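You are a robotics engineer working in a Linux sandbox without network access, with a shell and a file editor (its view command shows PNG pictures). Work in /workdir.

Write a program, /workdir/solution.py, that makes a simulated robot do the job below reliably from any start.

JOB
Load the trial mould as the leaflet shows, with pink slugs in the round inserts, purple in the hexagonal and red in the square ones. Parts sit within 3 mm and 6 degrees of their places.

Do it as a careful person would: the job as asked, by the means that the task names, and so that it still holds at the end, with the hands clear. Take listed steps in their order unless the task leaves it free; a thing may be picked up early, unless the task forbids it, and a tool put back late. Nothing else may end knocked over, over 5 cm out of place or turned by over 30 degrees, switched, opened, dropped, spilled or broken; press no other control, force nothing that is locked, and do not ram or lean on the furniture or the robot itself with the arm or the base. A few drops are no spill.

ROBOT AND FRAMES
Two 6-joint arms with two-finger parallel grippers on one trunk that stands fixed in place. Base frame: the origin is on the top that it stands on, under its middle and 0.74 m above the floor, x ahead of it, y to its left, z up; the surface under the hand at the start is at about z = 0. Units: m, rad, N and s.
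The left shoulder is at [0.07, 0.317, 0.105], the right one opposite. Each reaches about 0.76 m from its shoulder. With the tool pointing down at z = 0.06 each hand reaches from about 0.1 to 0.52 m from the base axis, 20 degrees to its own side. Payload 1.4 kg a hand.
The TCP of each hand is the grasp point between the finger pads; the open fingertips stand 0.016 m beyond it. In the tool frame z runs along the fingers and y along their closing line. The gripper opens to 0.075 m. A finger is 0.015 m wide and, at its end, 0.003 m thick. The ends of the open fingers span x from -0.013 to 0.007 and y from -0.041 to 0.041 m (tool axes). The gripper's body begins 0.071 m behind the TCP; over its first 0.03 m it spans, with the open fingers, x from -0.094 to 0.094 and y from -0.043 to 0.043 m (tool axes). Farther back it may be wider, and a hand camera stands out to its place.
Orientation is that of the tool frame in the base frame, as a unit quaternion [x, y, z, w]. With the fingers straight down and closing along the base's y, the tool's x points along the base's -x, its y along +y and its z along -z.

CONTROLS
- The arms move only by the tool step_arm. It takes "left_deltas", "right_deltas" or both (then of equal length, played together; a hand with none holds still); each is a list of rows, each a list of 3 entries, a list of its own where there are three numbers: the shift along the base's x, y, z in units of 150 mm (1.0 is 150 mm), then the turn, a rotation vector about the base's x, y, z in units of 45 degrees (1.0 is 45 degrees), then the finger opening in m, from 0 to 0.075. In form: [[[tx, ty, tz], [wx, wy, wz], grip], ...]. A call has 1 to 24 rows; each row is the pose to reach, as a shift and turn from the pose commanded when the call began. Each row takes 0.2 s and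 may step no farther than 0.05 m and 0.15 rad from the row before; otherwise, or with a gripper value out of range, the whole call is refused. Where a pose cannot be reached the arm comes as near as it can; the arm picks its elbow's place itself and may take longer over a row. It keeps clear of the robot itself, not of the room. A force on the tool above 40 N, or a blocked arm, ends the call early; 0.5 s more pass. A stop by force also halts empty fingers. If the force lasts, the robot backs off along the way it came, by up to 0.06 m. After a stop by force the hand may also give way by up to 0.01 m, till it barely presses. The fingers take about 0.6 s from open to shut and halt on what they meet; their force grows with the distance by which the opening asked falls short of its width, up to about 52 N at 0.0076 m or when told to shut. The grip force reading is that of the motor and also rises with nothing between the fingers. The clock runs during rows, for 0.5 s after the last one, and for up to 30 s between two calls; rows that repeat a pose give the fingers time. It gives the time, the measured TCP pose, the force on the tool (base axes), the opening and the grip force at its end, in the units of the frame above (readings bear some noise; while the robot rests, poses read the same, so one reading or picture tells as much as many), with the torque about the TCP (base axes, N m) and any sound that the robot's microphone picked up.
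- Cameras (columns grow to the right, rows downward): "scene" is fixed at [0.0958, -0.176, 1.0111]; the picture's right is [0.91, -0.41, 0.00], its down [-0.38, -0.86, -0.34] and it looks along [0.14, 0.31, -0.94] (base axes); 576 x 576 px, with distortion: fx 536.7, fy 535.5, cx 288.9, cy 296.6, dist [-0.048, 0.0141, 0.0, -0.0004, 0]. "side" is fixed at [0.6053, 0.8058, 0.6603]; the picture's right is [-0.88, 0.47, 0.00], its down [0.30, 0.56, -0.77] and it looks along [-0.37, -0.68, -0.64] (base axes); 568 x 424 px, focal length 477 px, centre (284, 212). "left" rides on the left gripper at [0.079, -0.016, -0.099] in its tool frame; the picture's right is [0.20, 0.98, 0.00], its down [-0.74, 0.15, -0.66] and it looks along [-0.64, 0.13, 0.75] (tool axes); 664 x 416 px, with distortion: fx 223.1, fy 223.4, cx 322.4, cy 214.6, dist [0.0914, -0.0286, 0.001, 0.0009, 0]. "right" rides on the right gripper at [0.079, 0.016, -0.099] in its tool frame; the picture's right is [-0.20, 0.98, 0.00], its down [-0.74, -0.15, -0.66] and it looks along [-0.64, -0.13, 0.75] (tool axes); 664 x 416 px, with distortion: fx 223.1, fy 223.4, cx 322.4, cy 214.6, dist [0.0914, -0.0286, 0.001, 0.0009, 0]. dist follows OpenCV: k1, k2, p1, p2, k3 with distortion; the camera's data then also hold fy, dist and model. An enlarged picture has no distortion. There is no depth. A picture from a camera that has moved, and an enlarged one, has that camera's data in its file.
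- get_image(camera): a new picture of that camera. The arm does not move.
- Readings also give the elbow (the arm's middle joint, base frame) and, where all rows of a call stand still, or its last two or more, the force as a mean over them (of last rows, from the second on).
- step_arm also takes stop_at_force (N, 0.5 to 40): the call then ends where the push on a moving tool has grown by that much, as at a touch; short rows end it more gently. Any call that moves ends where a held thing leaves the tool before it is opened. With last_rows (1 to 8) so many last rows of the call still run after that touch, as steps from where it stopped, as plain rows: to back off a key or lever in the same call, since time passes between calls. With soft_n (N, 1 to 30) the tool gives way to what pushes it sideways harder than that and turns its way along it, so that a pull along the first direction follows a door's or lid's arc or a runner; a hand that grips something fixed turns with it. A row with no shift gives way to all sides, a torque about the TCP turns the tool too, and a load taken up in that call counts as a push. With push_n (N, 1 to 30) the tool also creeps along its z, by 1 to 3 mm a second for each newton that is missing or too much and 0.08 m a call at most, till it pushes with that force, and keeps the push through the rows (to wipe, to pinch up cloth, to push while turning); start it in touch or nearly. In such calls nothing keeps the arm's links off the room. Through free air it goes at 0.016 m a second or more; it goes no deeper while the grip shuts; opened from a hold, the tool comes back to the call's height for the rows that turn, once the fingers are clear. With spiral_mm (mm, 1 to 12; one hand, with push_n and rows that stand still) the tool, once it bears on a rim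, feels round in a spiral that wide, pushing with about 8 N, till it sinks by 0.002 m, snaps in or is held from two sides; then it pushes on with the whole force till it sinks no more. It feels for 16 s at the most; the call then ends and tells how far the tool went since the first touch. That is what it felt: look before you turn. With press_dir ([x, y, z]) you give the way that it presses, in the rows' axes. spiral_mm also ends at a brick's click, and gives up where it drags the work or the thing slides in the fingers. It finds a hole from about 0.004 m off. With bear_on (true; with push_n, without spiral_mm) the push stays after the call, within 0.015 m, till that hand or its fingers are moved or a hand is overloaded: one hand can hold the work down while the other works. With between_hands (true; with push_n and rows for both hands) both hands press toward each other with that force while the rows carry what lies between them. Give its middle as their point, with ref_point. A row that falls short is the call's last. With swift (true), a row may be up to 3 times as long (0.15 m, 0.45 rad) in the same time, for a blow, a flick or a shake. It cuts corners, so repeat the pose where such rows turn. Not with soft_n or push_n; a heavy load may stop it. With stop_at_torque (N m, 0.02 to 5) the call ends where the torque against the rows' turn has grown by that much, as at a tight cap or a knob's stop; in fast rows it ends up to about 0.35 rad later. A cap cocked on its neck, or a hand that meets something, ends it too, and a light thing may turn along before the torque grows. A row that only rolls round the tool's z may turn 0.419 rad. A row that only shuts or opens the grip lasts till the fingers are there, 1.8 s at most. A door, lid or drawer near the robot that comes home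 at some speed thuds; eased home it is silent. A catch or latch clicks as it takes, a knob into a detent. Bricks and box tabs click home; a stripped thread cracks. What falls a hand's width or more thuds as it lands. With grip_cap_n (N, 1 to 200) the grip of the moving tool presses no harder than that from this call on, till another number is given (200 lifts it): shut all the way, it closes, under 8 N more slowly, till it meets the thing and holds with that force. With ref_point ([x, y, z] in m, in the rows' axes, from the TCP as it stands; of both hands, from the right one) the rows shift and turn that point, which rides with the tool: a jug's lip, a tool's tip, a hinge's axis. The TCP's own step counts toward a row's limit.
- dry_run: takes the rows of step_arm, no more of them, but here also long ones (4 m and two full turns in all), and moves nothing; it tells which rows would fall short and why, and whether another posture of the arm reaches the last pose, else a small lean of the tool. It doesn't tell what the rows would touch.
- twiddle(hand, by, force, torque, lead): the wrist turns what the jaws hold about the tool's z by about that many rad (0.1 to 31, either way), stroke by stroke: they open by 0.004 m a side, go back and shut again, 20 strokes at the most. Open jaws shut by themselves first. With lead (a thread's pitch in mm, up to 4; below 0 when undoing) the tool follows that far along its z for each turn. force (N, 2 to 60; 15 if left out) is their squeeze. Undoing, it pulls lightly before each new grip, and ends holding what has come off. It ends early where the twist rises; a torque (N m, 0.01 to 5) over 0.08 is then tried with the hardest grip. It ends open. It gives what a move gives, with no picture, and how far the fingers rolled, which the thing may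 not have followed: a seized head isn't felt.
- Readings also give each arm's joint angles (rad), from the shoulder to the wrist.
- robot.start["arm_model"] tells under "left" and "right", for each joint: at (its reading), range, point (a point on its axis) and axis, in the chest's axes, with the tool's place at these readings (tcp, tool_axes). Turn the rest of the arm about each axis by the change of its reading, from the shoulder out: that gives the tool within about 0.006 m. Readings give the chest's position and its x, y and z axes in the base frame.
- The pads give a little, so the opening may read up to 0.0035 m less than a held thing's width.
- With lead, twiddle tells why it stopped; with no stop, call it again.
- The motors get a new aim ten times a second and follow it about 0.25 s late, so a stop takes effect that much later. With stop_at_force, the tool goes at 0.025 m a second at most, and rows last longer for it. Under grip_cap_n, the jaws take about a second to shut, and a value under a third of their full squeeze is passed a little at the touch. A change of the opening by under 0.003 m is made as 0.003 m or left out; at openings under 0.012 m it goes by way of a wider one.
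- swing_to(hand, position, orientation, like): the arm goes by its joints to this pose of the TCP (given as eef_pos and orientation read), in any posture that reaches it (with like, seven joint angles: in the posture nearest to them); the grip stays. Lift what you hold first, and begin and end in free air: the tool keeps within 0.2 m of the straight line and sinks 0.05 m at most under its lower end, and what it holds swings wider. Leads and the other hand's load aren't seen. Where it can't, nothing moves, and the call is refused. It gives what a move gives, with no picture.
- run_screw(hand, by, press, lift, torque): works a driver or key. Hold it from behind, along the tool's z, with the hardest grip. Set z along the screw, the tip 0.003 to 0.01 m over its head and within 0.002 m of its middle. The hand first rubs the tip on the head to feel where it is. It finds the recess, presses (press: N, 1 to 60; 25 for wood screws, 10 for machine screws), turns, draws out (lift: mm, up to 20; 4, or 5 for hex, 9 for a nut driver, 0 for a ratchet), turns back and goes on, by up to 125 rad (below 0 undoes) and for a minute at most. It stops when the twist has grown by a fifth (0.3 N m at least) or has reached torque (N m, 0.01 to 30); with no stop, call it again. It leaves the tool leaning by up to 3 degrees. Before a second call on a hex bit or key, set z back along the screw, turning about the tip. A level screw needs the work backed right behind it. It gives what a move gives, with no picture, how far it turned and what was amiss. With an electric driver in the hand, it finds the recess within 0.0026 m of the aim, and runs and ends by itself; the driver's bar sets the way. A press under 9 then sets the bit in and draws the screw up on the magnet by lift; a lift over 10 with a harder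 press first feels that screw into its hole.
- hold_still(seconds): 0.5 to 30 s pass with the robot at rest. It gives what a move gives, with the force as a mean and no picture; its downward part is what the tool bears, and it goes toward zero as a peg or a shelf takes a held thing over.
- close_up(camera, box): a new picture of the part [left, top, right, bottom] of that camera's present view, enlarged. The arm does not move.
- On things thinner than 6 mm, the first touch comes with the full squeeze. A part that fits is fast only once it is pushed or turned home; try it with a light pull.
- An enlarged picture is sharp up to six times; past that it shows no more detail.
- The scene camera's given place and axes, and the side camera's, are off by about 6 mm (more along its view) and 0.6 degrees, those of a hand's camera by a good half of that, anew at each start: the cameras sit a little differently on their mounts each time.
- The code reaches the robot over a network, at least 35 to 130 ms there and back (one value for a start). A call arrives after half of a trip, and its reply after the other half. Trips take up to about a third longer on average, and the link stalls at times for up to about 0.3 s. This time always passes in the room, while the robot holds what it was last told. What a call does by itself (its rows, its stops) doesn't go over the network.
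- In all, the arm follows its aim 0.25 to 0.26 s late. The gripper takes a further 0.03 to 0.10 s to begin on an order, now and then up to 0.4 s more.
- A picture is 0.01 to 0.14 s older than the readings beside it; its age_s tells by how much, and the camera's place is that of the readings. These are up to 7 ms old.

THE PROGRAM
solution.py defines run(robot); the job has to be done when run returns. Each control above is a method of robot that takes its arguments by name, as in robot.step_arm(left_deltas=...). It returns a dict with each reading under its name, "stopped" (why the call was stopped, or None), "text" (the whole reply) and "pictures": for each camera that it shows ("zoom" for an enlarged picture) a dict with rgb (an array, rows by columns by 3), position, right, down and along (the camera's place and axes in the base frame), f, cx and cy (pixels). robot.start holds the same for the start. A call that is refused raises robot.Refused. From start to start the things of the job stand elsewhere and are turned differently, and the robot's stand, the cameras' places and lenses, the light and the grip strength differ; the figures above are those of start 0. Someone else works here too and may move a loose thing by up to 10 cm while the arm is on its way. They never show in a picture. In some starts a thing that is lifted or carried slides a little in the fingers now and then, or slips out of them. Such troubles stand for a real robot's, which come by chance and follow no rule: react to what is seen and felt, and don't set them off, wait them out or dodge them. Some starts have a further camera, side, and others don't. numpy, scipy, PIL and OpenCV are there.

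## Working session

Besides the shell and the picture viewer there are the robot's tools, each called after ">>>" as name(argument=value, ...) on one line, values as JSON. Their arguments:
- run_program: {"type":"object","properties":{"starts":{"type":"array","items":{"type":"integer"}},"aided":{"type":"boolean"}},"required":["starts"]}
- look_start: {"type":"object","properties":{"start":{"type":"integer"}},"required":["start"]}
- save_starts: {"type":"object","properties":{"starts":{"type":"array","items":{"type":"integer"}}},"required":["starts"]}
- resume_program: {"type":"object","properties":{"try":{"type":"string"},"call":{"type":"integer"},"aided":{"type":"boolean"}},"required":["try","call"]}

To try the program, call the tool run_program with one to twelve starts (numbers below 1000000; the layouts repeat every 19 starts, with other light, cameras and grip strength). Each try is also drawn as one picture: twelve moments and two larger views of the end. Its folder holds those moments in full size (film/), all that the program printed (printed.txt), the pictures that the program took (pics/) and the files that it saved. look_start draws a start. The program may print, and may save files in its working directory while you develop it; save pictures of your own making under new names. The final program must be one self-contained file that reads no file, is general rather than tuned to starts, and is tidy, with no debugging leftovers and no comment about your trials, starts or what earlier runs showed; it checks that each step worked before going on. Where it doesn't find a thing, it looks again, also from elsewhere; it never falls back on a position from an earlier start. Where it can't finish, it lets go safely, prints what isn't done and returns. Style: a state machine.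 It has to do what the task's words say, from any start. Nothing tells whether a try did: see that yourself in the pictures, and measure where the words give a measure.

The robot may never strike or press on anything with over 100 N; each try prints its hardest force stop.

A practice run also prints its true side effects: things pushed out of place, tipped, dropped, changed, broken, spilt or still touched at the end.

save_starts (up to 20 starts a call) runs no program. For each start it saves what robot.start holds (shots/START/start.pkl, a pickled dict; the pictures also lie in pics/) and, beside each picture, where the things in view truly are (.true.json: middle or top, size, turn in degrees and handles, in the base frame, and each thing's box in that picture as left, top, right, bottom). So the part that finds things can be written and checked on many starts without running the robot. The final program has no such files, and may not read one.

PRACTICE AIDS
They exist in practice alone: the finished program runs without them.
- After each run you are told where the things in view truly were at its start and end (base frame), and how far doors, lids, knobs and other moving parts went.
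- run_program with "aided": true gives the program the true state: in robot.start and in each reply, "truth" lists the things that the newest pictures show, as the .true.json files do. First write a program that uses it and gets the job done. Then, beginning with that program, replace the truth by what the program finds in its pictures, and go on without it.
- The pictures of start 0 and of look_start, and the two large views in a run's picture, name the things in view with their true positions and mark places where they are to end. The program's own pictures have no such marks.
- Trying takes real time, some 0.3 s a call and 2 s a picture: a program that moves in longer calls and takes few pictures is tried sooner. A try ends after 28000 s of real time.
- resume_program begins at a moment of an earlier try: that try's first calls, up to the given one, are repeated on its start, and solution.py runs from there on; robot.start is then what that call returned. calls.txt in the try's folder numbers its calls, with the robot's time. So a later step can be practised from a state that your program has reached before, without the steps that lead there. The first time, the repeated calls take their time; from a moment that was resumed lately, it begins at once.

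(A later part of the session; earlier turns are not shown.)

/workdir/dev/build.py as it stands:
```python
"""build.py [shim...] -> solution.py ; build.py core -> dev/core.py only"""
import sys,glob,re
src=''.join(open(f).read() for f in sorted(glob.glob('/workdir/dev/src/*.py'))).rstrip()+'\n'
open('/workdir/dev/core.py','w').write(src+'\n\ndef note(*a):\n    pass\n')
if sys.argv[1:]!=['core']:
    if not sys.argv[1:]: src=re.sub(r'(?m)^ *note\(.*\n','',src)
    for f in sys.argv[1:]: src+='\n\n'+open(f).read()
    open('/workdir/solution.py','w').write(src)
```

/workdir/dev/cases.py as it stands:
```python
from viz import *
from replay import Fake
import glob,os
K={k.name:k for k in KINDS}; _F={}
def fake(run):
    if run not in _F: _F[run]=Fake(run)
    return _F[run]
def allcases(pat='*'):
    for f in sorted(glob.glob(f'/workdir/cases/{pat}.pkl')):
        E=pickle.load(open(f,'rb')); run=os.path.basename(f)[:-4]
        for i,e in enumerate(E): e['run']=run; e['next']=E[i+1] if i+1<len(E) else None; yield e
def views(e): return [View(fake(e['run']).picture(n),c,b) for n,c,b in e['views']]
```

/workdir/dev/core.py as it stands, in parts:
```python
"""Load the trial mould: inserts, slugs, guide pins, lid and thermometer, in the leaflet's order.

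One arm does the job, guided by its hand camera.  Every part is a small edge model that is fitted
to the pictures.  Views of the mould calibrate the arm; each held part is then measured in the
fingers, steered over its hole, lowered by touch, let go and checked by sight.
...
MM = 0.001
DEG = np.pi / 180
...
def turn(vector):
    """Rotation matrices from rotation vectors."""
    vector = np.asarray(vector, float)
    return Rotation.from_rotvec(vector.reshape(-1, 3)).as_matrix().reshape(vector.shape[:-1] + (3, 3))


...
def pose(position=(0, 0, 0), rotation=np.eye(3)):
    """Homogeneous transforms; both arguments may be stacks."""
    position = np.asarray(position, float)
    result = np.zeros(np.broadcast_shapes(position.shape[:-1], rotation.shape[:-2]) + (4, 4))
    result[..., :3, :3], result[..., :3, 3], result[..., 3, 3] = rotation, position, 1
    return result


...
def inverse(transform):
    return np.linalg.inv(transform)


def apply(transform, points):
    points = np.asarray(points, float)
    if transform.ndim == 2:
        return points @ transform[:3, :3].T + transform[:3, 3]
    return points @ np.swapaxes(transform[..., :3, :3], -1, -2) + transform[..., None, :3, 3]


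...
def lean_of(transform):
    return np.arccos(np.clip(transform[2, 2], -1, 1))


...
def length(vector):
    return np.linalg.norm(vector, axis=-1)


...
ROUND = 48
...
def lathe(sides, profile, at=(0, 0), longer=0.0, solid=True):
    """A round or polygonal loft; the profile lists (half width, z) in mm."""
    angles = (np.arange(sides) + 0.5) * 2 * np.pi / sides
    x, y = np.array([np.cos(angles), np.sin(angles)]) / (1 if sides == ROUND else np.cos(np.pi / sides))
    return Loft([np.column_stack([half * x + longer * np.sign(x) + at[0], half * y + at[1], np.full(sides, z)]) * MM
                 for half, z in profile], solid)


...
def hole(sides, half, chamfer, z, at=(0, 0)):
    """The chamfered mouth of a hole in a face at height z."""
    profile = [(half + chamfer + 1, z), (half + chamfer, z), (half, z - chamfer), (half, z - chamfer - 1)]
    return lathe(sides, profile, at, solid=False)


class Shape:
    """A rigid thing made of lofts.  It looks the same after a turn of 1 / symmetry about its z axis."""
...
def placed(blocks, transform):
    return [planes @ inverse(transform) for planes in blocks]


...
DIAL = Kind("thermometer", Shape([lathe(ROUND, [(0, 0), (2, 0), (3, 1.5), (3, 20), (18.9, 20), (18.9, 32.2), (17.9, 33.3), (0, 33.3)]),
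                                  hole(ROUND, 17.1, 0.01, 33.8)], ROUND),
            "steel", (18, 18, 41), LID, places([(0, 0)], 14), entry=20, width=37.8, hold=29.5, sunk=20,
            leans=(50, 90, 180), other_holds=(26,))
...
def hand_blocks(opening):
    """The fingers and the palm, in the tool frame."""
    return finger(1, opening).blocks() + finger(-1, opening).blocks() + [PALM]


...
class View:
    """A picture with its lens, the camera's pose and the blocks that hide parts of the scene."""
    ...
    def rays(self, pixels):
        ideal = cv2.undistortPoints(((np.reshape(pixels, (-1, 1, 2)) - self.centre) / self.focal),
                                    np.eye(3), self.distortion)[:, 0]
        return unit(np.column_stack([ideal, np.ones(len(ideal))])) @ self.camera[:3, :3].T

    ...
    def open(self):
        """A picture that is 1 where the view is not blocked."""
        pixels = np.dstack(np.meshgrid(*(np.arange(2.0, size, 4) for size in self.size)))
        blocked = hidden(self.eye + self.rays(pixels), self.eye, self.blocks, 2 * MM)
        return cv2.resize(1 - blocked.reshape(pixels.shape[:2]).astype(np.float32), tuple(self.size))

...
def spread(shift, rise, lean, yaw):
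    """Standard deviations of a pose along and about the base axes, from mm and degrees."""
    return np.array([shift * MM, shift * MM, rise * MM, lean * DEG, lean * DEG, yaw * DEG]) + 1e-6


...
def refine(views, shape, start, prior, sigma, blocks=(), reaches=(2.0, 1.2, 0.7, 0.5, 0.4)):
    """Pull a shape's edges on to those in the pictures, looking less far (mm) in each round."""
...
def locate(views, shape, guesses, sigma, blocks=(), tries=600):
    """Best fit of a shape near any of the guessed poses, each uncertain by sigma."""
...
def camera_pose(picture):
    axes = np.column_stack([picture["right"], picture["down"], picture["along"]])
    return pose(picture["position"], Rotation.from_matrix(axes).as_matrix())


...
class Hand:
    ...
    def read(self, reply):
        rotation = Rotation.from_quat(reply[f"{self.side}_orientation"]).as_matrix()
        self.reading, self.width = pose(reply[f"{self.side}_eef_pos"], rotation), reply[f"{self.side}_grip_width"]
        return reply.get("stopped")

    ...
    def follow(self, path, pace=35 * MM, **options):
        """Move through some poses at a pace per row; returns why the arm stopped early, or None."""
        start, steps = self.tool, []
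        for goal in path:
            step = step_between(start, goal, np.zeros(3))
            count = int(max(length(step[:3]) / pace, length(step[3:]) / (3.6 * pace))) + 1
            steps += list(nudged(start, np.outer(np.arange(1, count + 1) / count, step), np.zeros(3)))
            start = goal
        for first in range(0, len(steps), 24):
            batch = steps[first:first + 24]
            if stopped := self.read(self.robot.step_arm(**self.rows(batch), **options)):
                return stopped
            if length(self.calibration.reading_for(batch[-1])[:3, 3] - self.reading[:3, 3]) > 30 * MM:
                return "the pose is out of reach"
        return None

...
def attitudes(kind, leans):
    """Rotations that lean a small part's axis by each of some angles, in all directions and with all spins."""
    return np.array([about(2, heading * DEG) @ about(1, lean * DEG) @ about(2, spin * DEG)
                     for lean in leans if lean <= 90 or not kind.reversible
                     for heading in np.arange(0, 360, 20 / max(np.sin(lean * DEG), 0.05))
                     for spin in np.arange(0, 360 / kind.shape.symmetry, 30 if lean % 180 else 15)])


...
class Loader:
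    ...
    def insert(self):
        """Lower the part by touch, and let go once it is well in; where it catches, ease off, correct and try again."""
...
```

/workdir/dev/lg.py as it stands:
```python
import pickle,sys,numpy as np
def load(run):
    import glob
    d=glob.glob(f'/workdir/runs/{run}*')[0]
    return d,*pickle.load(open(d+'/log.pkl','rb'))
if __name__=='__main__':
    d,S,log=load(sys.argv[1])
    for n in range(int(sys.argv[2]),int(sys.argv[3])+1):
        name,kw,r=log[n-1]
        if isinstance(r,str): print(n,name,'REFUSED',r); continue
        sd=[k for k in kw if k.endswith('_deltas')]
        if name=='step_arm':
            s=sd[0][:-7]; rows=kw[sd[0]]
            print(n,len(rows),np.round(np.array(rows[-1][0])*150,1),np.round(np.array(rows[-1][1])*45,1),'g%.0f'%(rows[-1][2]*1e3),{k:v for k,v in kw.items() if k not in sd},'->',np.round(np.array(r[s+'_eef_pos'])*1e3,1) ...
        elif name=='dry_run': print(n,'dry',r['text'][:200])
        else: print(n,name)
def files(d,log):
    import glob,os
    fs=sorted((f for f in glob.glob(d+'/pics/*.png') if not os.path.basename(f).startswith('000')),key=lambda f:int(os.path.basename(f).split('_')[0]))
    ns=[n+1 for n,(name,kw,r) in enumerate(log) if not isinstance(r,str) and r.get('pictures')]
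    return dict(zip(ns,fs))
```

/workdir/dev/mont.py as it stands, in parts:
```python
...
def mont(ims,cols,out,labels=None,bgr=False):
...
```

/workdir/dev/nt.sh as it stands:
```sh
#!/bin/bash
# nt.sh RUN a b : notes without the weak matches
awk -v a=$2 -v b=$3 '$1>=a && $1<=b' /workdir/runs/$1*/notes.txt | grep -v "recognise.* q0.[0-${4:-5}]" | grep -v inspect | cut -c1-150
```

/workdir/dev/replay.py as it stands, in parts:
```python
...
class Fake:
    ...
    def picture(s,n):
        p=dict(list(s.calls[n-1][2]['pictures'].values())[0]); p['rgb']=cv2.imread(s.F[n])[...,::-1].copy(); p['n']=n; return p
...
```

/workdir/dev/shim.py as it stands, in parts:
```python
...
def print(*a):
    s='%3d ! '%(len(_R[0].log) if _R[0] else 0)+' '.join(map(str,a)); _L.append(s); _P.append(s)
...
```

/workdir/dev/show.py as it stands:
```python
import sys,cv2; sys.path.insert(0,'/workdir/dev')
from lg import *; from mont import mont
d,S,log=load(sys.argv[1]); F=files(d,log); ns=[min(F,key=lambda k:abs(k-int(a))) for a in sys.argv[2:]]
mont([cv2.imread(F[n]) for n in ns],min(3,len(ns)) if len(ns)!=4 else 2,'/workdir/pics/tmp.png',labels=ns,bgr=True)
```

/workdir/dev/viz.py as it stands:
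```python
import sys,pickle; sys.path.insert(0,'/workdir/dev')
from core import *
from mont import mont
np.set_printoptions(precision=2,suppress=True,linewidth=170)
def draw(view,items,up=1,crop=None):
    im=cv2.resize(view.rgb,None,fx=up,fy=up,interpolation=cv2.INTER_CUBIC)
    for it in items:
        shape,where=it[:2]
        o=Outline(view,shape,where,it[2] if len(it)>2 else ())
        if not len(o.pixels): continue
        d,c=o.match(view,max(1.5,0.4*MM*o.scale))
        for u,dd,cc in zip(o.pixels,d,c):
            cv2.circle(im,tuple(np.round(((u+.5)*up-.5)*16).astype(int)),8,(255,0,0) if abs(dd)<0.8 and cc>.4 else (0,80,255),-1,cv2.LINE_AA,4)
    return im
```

View /workdir/pics/tmp.png

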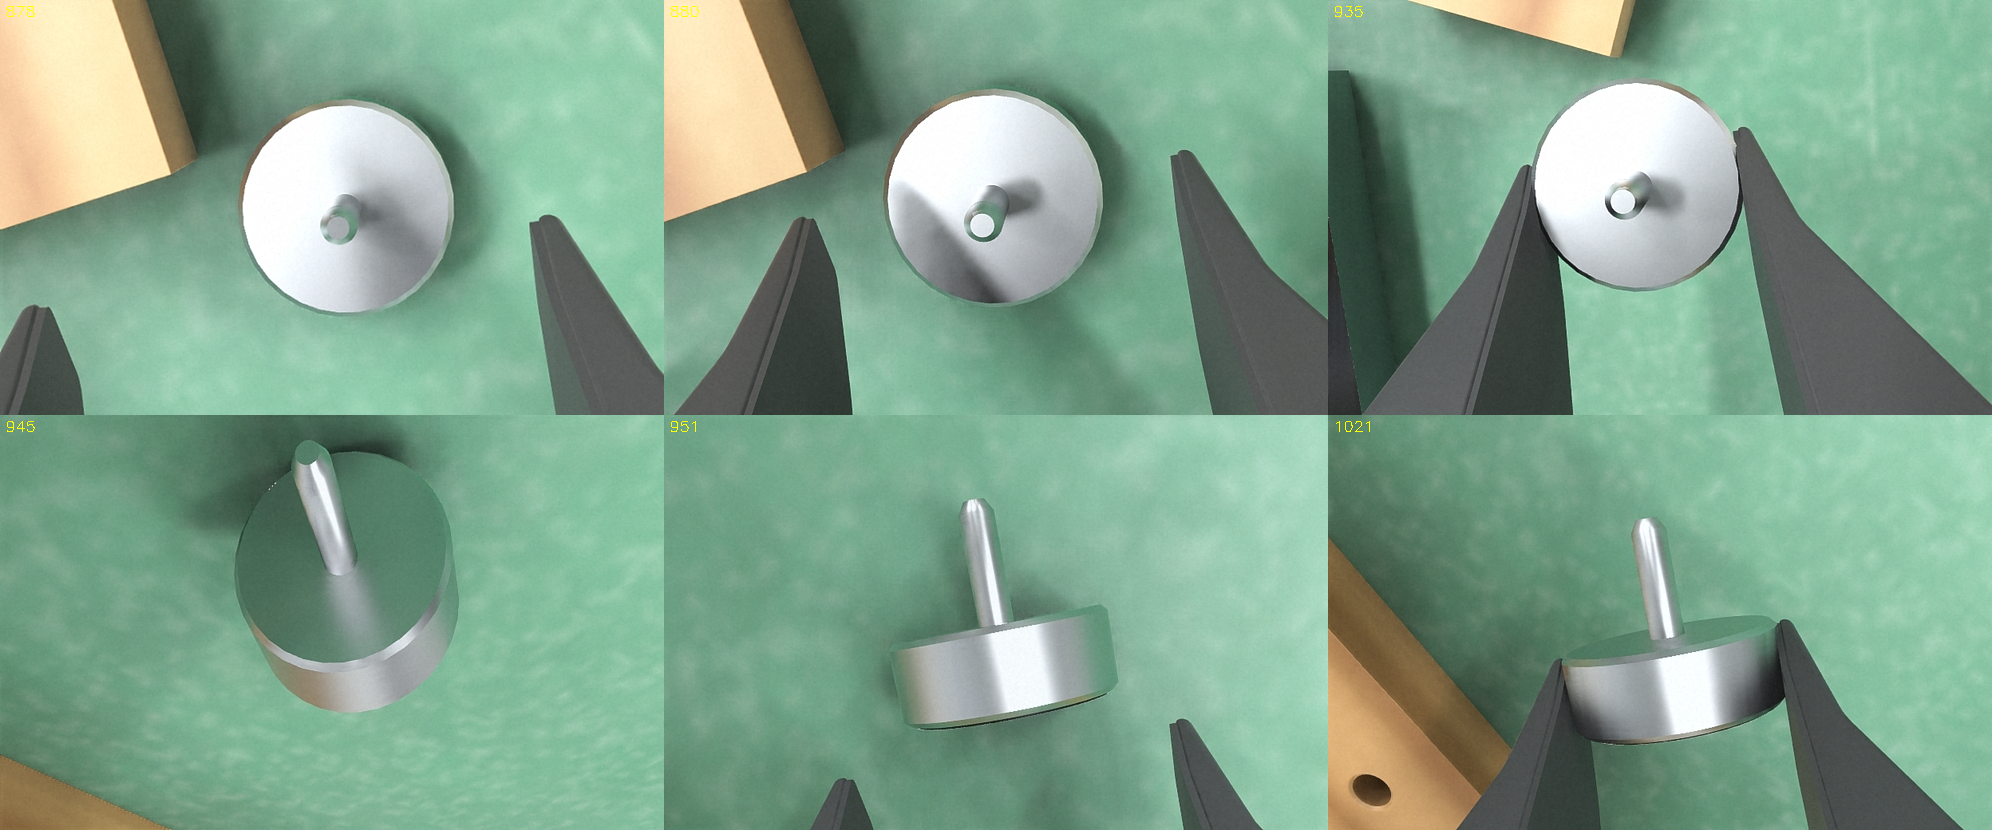

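```bash
cd /workdir; python dev/build.py core; cat > /tmp/dial.py <<'E'
import sys; sys.path.insert(0,'/workdir/dev')
from cases import *
def shape(p):
    R,c0,H,c1,rs,tr,tl,L,face,fz=p
    return Shape([lathe(ROUND,[(0,0),(tr,0),(rs,tl),(rs,L),(R-c0,L),(R,L+c0),(R,L+H-c1),(R-c1,L+H),(0,L+H)]),hole(ROUND,face,0.01,L+H+fz)],ROUND)
p0=np.array([18.9,1.0,13.3,1.0,3.0,2.0,2.0,20,17.1,0.5])
items=[]
for run,ns in (('016_start200',(848,850,874,878,880,926,928,935,945,949,951,955,1012,1014,1021,1026,1029)),('016_start204',(822,827,833,838,848))):
    F=fake(run); N={}
    for l in open(F.d+'/notes.txt'):
        w=l.split()
        if len(w)>3 and w[2]=='thermometer' and 'at(' in l and int(w[0]) in ns: N[int(w[0])]=[float(x) for x in l.split('at(')[1].split(')')[0].replace('|',' ').split()]
    side='right'
    link=None
    mount=inverse(pose(F.start['right_eef_pos'],Rotation.from_quat(F.start['right_orientation']).as_matrix()))@camera_pose(F.start['pictures']['right'])
    for n in ns:
        pic=F.picture(n); cam=camera_pose(pic); tool=cam@inverse(mount)
        w=[F.calls[k][2]['right_grip_width'] for k in range(n) if F.calls[k][0]=='step_arm'][-1]
        v=View(pic,cam,placed(hand_blocks(w),tool))
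        ray=v.rays(v.size/2)[0]; S=shape(p0)
        d=(S.height/2+20*MM)*v.focal[0]/(v.size[1]/2)
        lean=N[n][3]; best=None
        R=attitudes(DIAL,[int(round(lean/15)*15)])
        for dd in (d,):
            f=locate([v],S,pose(v.eye+ray*dd,R)@pose(-S.middle),spread(8,10,8,8))
            f=locate([v],S,[f.where],spread(2,3,3,3))
        print(run,n,'q%.2f s%.2f lean %.0f/%.0f'%(f.quality,f.seen,lean_of(f.where)/DEG,lean),flush=True)
        if f.quality>0.65: items.append([v,f.where,n])
def score(p,keep=False):
    S=shape(p); qs=[]
    for it in items:
        f=refine([it[0]],S,it[1],it[1],spread(3,3,3,3),reaches=(1.0,0.6,0.4,0.4)); qs.append(f.quality)
        if keep: it[1]=f.where
    return np.mean(qs)
p=p0.copy(); best=score(p,True); print(best)
for step in (0.4,0.2,0.2,0.1):
    for k in range(1,len(p)):
        for s in (1,-1):
            while True:
                q=p.copy(); q[k]+=s*step
                if q[k]<=0.02: break
                v=score(q)
                if v>best+5e-4: p,best=q,v
                else: break
    best=score(p,True); print(step,p,round(best,4),flush=True)
S=shape(p)
mont([draw(v,[(S,w)]) for v,w,n in items[1::2]][:9],3,'/workdir/pics/tmp.png',labels=[n for _,_,n in items[1::2]][:9])
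E
python /tmp/dial.py
```

```text
016_start200 848 q0.79 s0.94 lean 2/1
016_start200 850 q0.77 s0.89 lean 2/0
016_start200 874 q0.26 s0.82 lean 175/180
016_start200 878 q0.64 s0.77 lean 176/179
016_start200 880 q0.64 s0.76 lean 178/179
016_start200 926 q0.60 s0.83 lean 178/179
016_start200 928 q0.66 s0.76 lean 175/179
016_start200 935 q0.72 s0.66 lean 175/177
016_start200 945 q0.74 s0.90 lean 87/90
016_start200 949 q0.57 s0.69 lean 93/89
016_start200 951 q0.68 s0.70 lean 89/89
016_start200 955 q0.67 s0.70 lean 88/88
016_start200 1012 q0.72 s0.72 lean 87/88
016_start200 1014 q0.55 s0.69 lean 80/91
016_start200 1021 q0.70 s0.65 lean 72/75
016_start200 1026 q0.78 s0.63 lean 3/2
016_start200 1029 q0.49 s0.71 lean 6/0
016_start204 822 q0.84 s1.00 lean 8/3
016_start204 827 q0.65 s0.78 lean 6/0
016_start204 833 q0.54 s0.65 lean 10/2
016_start204 838 q0.53 s0.67 lean 13/0
016_start204 848 q0.72 s0.79 lean 4/0
0.727502276697175
0.4 [18.9  0.2 13.3  1.   3.   2.   2.  20.4 17.1  0.5] 0.7866
0.2 [18.9  0.2 13.1  1.   3.   2.   2.  20.4 16.9  0.5] 0.7966
0.2 [18.9  0.2 13.1  1.   3.   2.   2.  20.4 16.9  0.5] 0.7977
0.1 [18.9  0.1 13.1  1.   3.   2.   2.  20.4 17.   0.5] 0.812
```

```bash
cd /workdir; cat > /tmp/dial2.py <<'E'
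exec(open('/tmp/dial.py').read().split('def score')[0].replace("(848,850,874,878,880,926,928,935,945,949,951,955,1012,1014,1021,1026,1029)","(880,945,951,1021)").replace("(822,827,833,838,848)","()").replace("f.quality>0.65","1"))
ims=[]
for p in (p0,np.array([18.9,0.02,13.3,1.0,3.0,2.0,1.5,20,17.1,0.5])):
  for v,w,n in items:
    S=shape(p); f=locate([v],S,[w],spread(1,1,2,2)); print(n,round(f.quality,2),round(length(apply(f.where,S.middle)-v.eye)*1000,1))
    ims.append(draw(v,[(S,f.where)],2)[40:700,380:980])
mont(ims,4,'/workdir/pics/tmp.png')
E
python /tmp/dial2.py
```

```text
016_start200 880 q0.64 s0.76 lean 178/179
016_start200 945 q0.74 s0.90 lean 87/90
016_start200 951 q0.68 s0.70 lean 89/89
016_start200 1021 q0.70 s0.65 lean 72/75
880 0.64 167.3
945 0.74 166.3
951 0.68 154.5
1021 0.71 130.4
880 0.68 168.2
945 0.78 167.5
951 0.7 154.8
1021 0.7 134.1
```

View /workdir/pics/tmp.png

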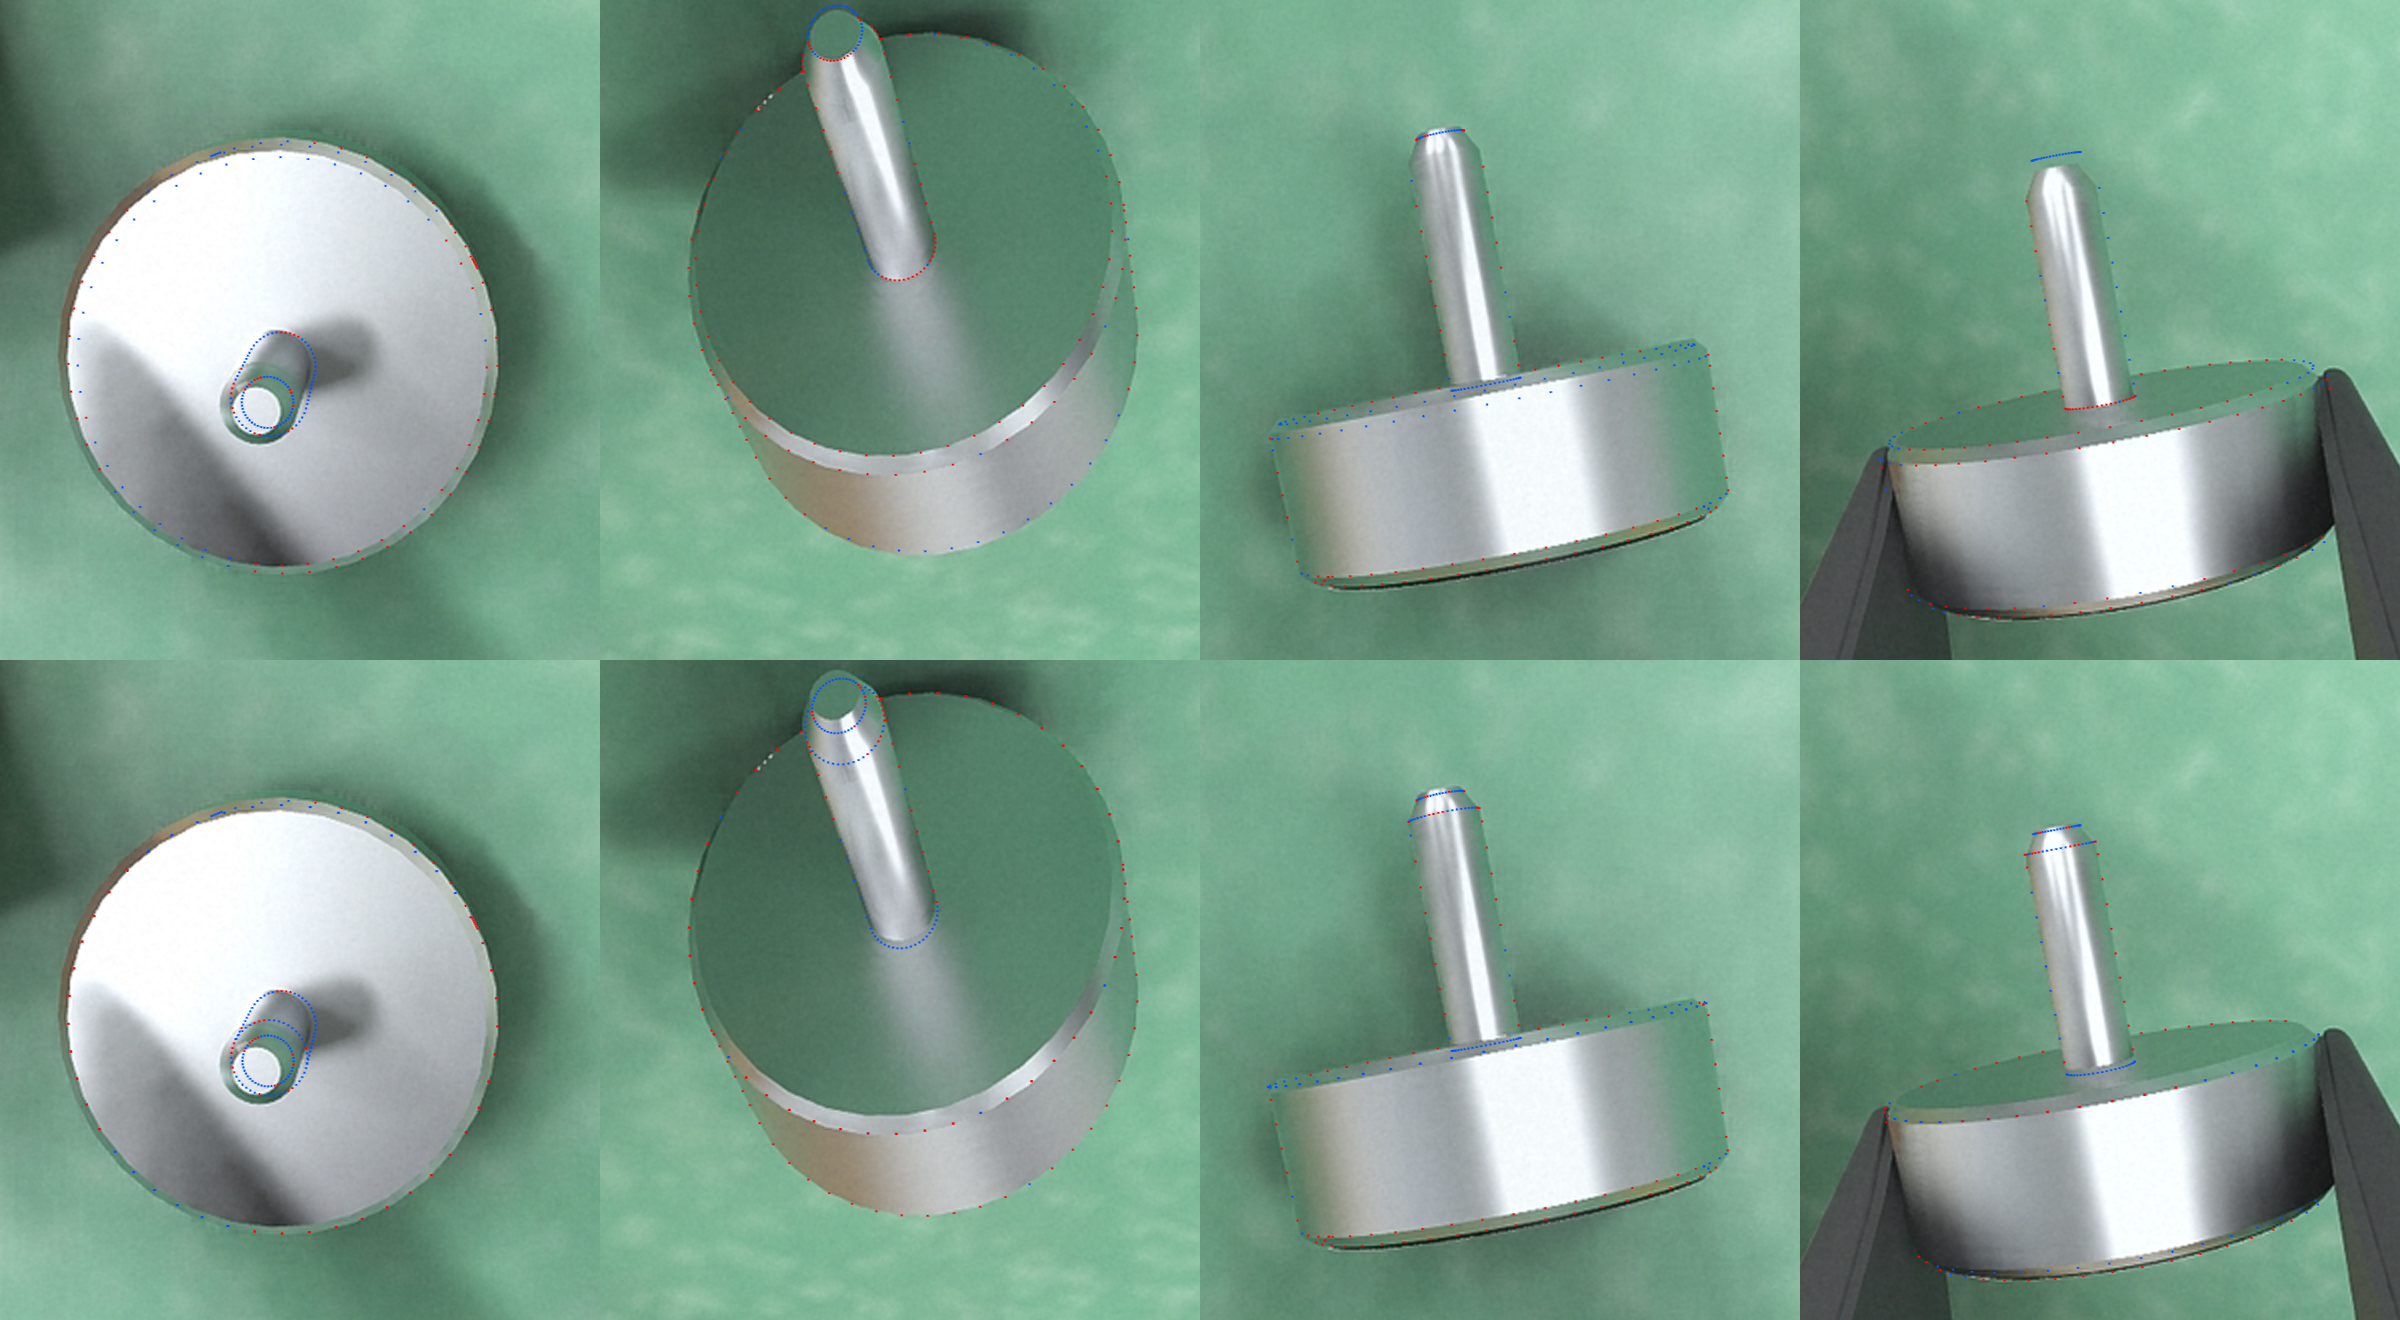

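```bash
cd /workdir; cat > /tmp/dial3.py <<'E'
src=open('/tmp/dial.py').read()
exec(src.split('def score')[0].replace("[18.9,1.0,13.3,1.0,3.0,2.0,2.0,20,17.1,0.5]","[18.95,1.0,14,1.0,3.0,1.8,2.2,19.5,17.1,0.5]").replace("f.quality>0.65","f.quality>0.55"))
def score(p,keep=False):
    S=shape(p); qs=[]
    for it in items:
        f=refine([it[0]],S,it[1],it[1],spread(3,3,3,3),reaches=(1.0,0.6,0.4,0.4))
        if keep:
            g=locate([it[0]],S,[it[1]@pose(S.middle,turn((x*DEG,y*DEG,0)))@pose(-S.middle) for x in (-4,0,4) for y in (-4,0,4)],spread(2,4,2,2))
            if g.quality>f.quality: f=g
            it[1]=f.where
        qs.append(f.quality)
    if keep: print(np.round(qs,2))
    return np.mean(qs)
p=p0.copy(); best=score(p,True); print(best)
for step in (0.4,0.2,0.2,0.1):
    for k in (2,3,4,5,7,8,9):
        for s in (1,-1):
            while True:
                q=p.copy(); q[k]+=s*step
                if k==2: q[7]-=s*step
                if q[k]<=0.02: break
                v=score(q)
                if v>best+5e-4: p,best=q,v
                else: break
    best=score(p,True); print(step,p,round(best,4),flush=True)
S=shape(p)
mont([draw(v,[(S,w)],2)[40:700,380:980] for v,w,n in items if n in (880,945,951,1021,850,1026,827,838)],4,'/workdir/pics/tmp.png')
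E
python /tmp/dial3.py | tail -12
```

```text
016_start204 838 q0.79 s0.66 lean 5/0
016_start204 848 q0.81 s0.80 lean 4/0
[0.86 0.9  0.63 0.64 0.64 0.66 0.71 0.8  0.75 0.78 0.77 0.77 0.72 0.8  0.86 0.87 0.88 0.79 0.79 0.81]
0.7714441942313018
[0.87 0.9  0.63 0.64 0.63 0.65 0.71 0.81 0.78 0.81 0.78 0.77 0.76 0.82 0.9  0.89 0.88 0.8  0.82 0.81]
0.4 [18.95  1.   14.    1.    3.    2.2   2.2  19.9  17.1   0.5 ] 0.7833
[0.87 0.9  0.64 0.64 0.64 0.66 0.72 0.83 0.78 0.82 0.77 0.77 0.76 0.83 0.9  0.9  0.88 0.81 0.82 0.81]
0.2 [18.95  1.   14.    1.    3.    2.    2.2  19.9  17.1   0.5 ] 0.787
[0.87 0.89 0.64 0.65 0.64 0.66 0.72 0.83 0.78 0.81 0.77 0.77 0.76 0.83 0.9  0.9  0.88 0.81 0.82 0.81]
0.2 [18.95  1.   14.    1.    3.    2.    2.2  19.9  17.1   0.5 ] 0.7866
[0.87 0.89 0.64 0.65 0.64 0.66 0.72 0.83 0.78 0.82 0.77 0.77 0.75 0.83 0.9  0.9  0.88 0.81 0.81 0.81]
0.1 [18.95  1.   14.    1.    3.    2.    2.2  19.9  17.1   0.5 ] 0.7859
```

View /workdir/pics/tmp.png

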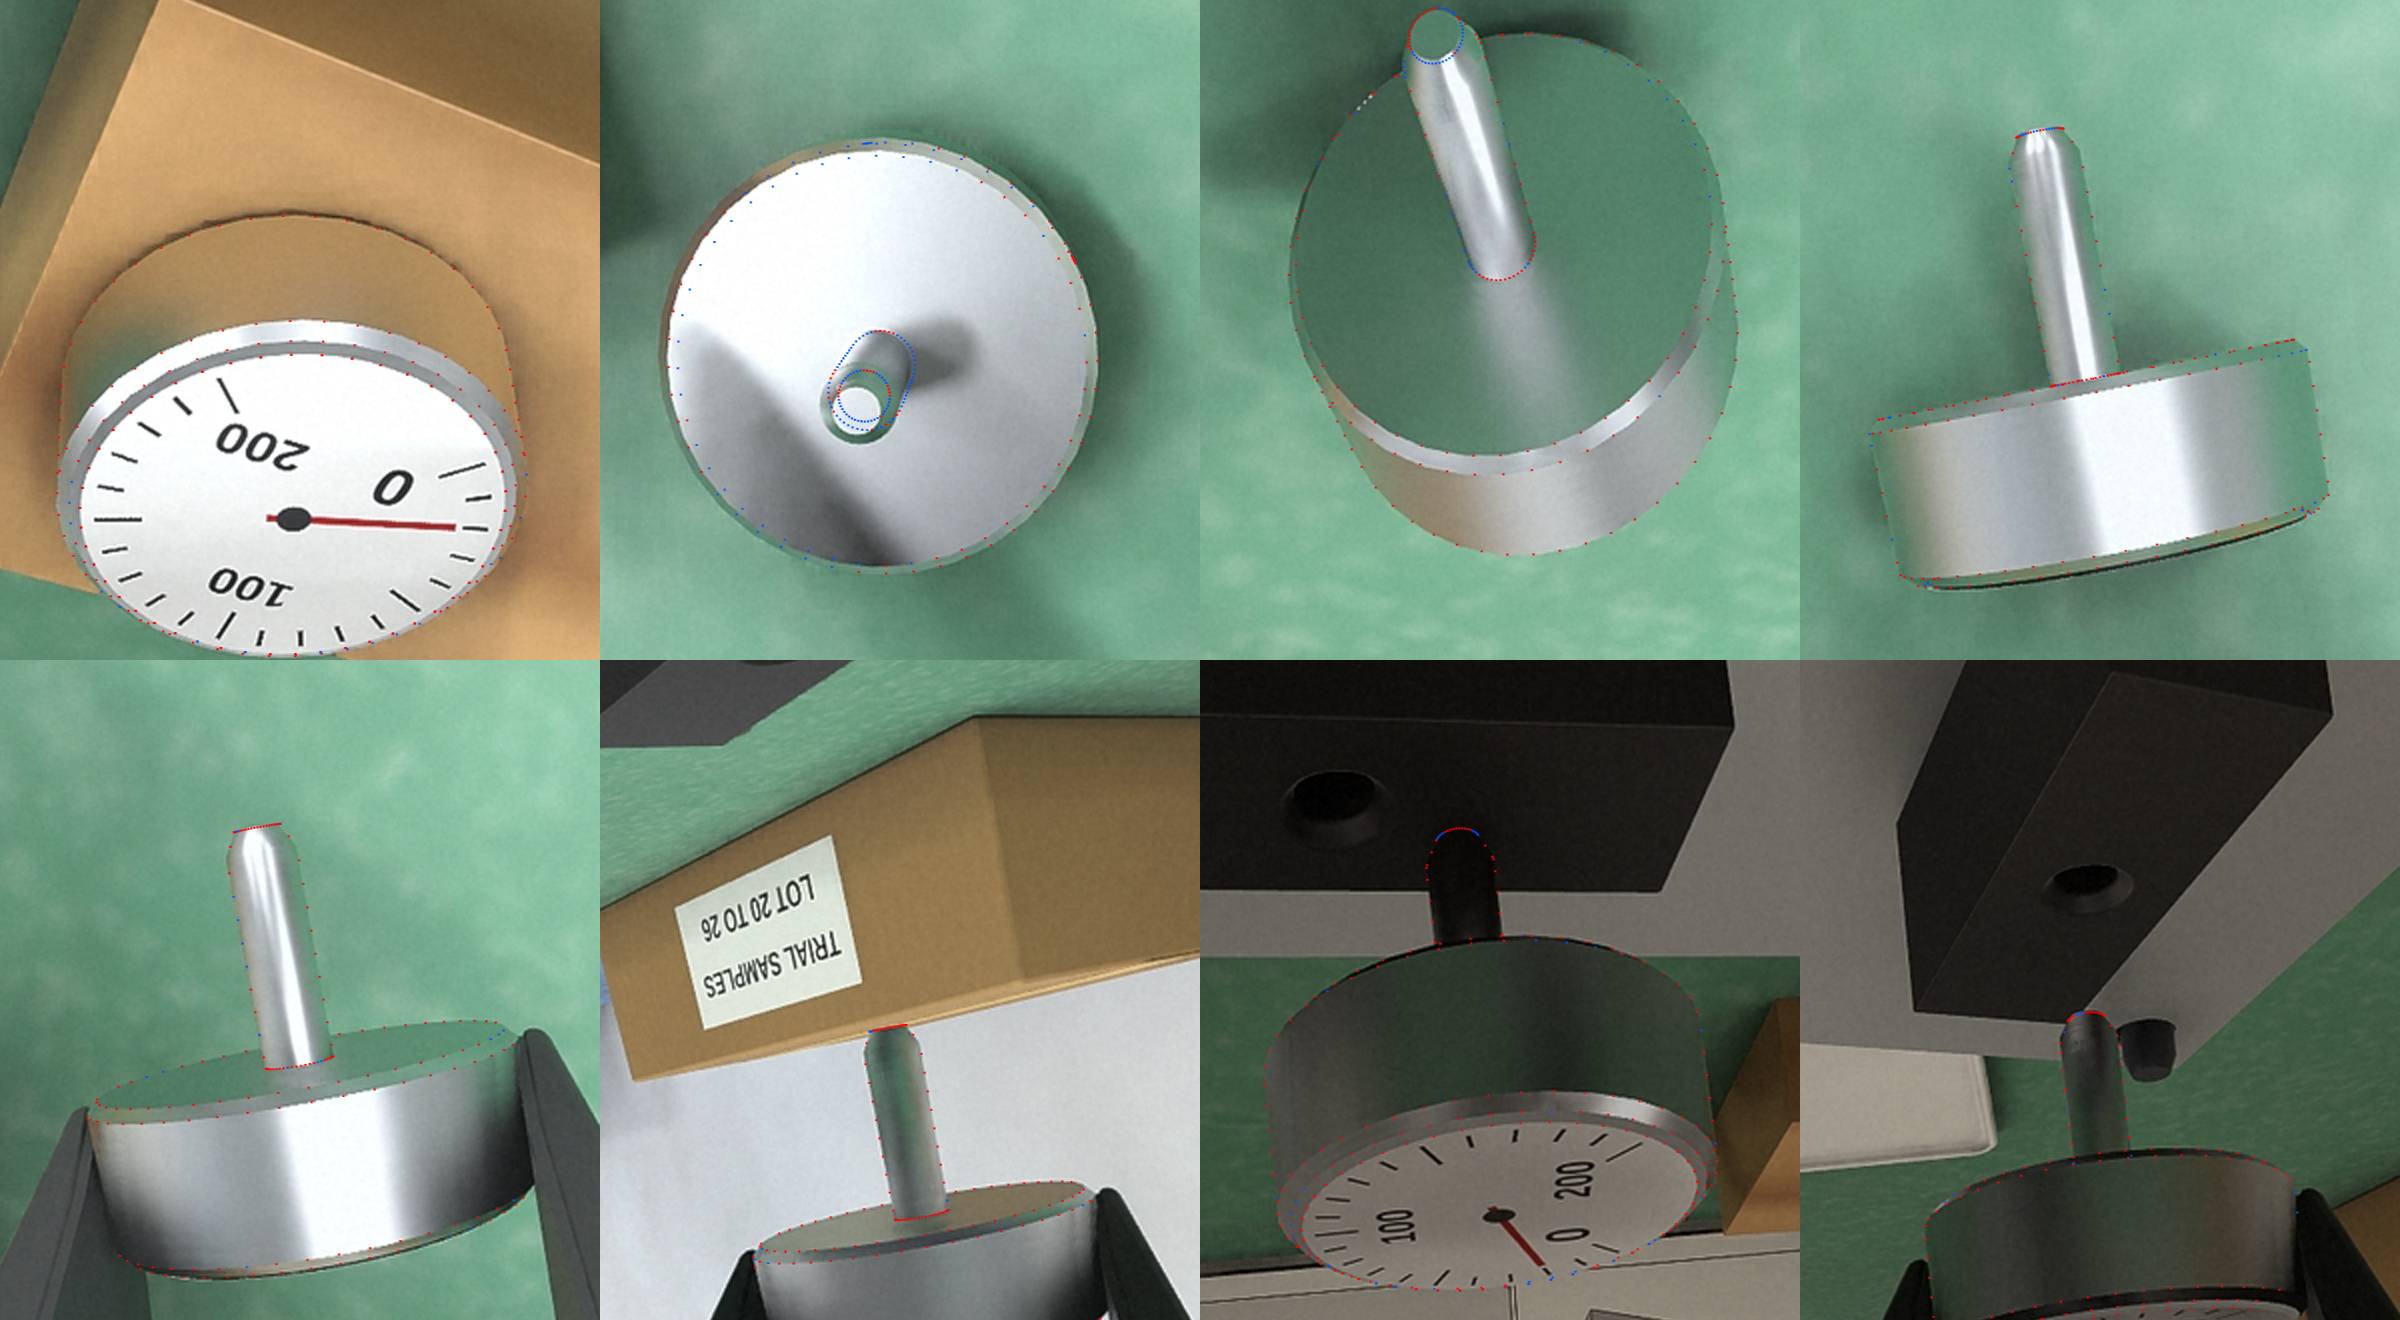

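```bash
cd /workdir; python - <<'E'
import sys; sys.path.insert(0,'/workdir/dev')
from lg import *
d,S,log=load('016_start200')
for n in range(946,961):
    name,kw,r=log[n-1]
    if name=='step_arm':
        print(n,len(kw['right_deltas']),np.round(np.array(kw['right_deltas'][-1][0])*150,1),np.round(np.array(kw['right_deltas'][-1][1])*45,1),r['right_eef_pos'],r['right_joint angles'],r['stopped'],r['text'][:160].replace('\n',' | '))
E
bash dev/nt.sh 016_start126 150 190 2; python dev/show.py 016_start126 160 165 170 171
```

```text
948 18 [ 55.7  60.1 -49.6] [-44.4  40.6   0.1] [0.2994, -0.0354, 0.0779] [0.822, 0.7, 0.0, 1.112, 1.506, 1.522, -0.07] None clock: 1069.9 | left_eef_pos: [0.3992, 0.2967, 0.1312] | left_orientation: [-0.003, 1.0, -0.003, 0.002] | left_contact_force: [0.7, -0.2, 0.6] | left_torque: [0.01, -0.
950 17 [-38.1 -37.3 -31.1] [-10.    8.7   0.1] [0.2623, -0.0703, 0.0482] [0.833, 0.719, 0.0, 1.3, 1.525, 1.525, -0.061] None clock: 1077.3 | left_eef_pos: [0.3992, 0.2966, 0.1312] | left_orientation: [-0.003, 1.0, -0.003, 0.002] | left_contact_force: [-0.9, 0.1, 0.4] | left_torque: [0.0, -0.0
952 5 [-2.3 -2.4  0.6] [-0.2 -0.   0.1] [0.2583, -0.075, 0.0476] [0.833, 0.707, 0.0, 1.33, 1.522, 1.527, -0.061] None clock: 1079.2 | left_eef_pos: [0.3992, 0.2966, 0.1312] | left_orientation: [-0.003, 1.0, -0.003, 0.002] | left_contact_force: [0.2, 0.7, 1.1] | left_torque: [0.02, -0.0
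954 4 [2.7 2.6 0.1] [ 0.2 -0.7  0.2] [0.2614, -0.0711, 0.0484] [0.838, 0.71, 0.0, 1.309, 1.522, 1.536, -0.056] None clock: 1084.0 | left_eef_pos: [0.3992, 0.2966, 0.1312] | left_orientation: [-0.003, 1.0, -0.003, 0.002] | left_contact_force: [-0.5, -0.3, 0.2] | left_torque: [-0.03, 0
956 6 [-1.6 -4.1  1. ] [2.6 3.1 0.2] [0.259, -0.077, 0.0492] [0.813, 0.696, 0.0, 1.339, 1.52, 1.492, -0.099] None clock: 1089.2 | left_eef_pos: [0.3992, 0.2967, 0.1312] | left_orientation: [-0.003, 1.0, -0.003, 0.002] | left_contact_force: [-1.0, 0.8, -0.4] | left_torque: [0.0, 0.0
958 6 [ 3.6  1.4 -0.9] [3.  2.3 0.2] [0.2626, -0.074, 0.0483] [0.789, 0.709, 0.0, 1.319, 1.52, 1.44, -0.147] None clock: 1094.3 | left_eef_pos: [0.3992, 0.2966, 0.1312] | left_orientation: [-0.003, 1.0, -0.003, 0.002] | left_contact_force: [-0.4, -0.2, 0.2] | left_torque: [-0.02, -
960 6 [ 1.6  1.5 -3.2] [-0.7 -0.4  0.5] [0.2633, -0.0737, 0.0465] [0.791, 0.714, 0.0, 1.318, 1.518, 1.443, -0.152] None clock: 1099.3 | left_eef_pos: [0.3992, 0.2966, 0.1312] | left_orientation: [-0.003, 1.0, -0.003, 0.002] | left_contact_force: [0.0, -0.2, 0.4] | left_torque: [0.0, -0.0
150  grip square insert 0.0278
151 CARRY square insert t=358
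152  hold square insert q0.93 s0.64 c0.00 at(289 -126 87.8|0.5) d(-0.5 0.4 0.2|0.1 0.1)
154 ALIGN square insert t=365
156  hold square insert q0.95 s0.69 c0.00 at(248 -412 90.9|0.4) d(0.0 0.1 -0.0|0.1 0.1)
156  sight mould q0.74 s0.61 c0.00 at(227 -361 0.1|0.2) d(0.8 0.5 0.1|0.2 0.3)
156  miss 17.4894
159  hold square insert q0.93 s0.64 c0.00 at(248 -414 36.2|0.2) d(-0.1 -0.0 0.1|0.1 -0.1)
159  sight mould q0.77 s0.59 c0.00 at(227 -361 0.1|0.1) d(-0.3 -0.4 0.1|0.1 -0.1)
159  miss 1.4425
161 INSERT square insert t=375
162  left 1.5179 0.621 1.5902
164 CHECK square insert t=379
165  check square insert q0.76 s0.74 c0.00 at(245 -413 18.2|1.8) d(-3.5 1.2 4.2|1.8 -0.5)
165 ! CHECK: the square insert is not in its place
165 RECOVER square insert t=381
166 REVIEW  t=382
169  sight mould q0.75 s0.85 c0.00 at(226 -361 0.0|0.2) d(-1.1 0.4 -0.1|0.3 -0.0)
177  sight mould q0.75 s0.86 c0.00 at(225 -361 -0.5|0.2) d(-0.5 -0.1 -0.5|0.4 0.1)
183  sight mould q0.76 s0.78 c0.00 at(225 -361 -0.2|0.1) d(0.2 0.0 0.3|0.2 -0.4)
186 CHOOSE  t=404
188  plan seatings 10.0 8.2131
188 PICK square insert t=405
190  pick square insert q0.91 s0.61 c0.99 at(249 -413 14.6|0.3) d(3.2 -0.2 -3.6|1.6 0.4)
190 CHOOSE  t=440
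```

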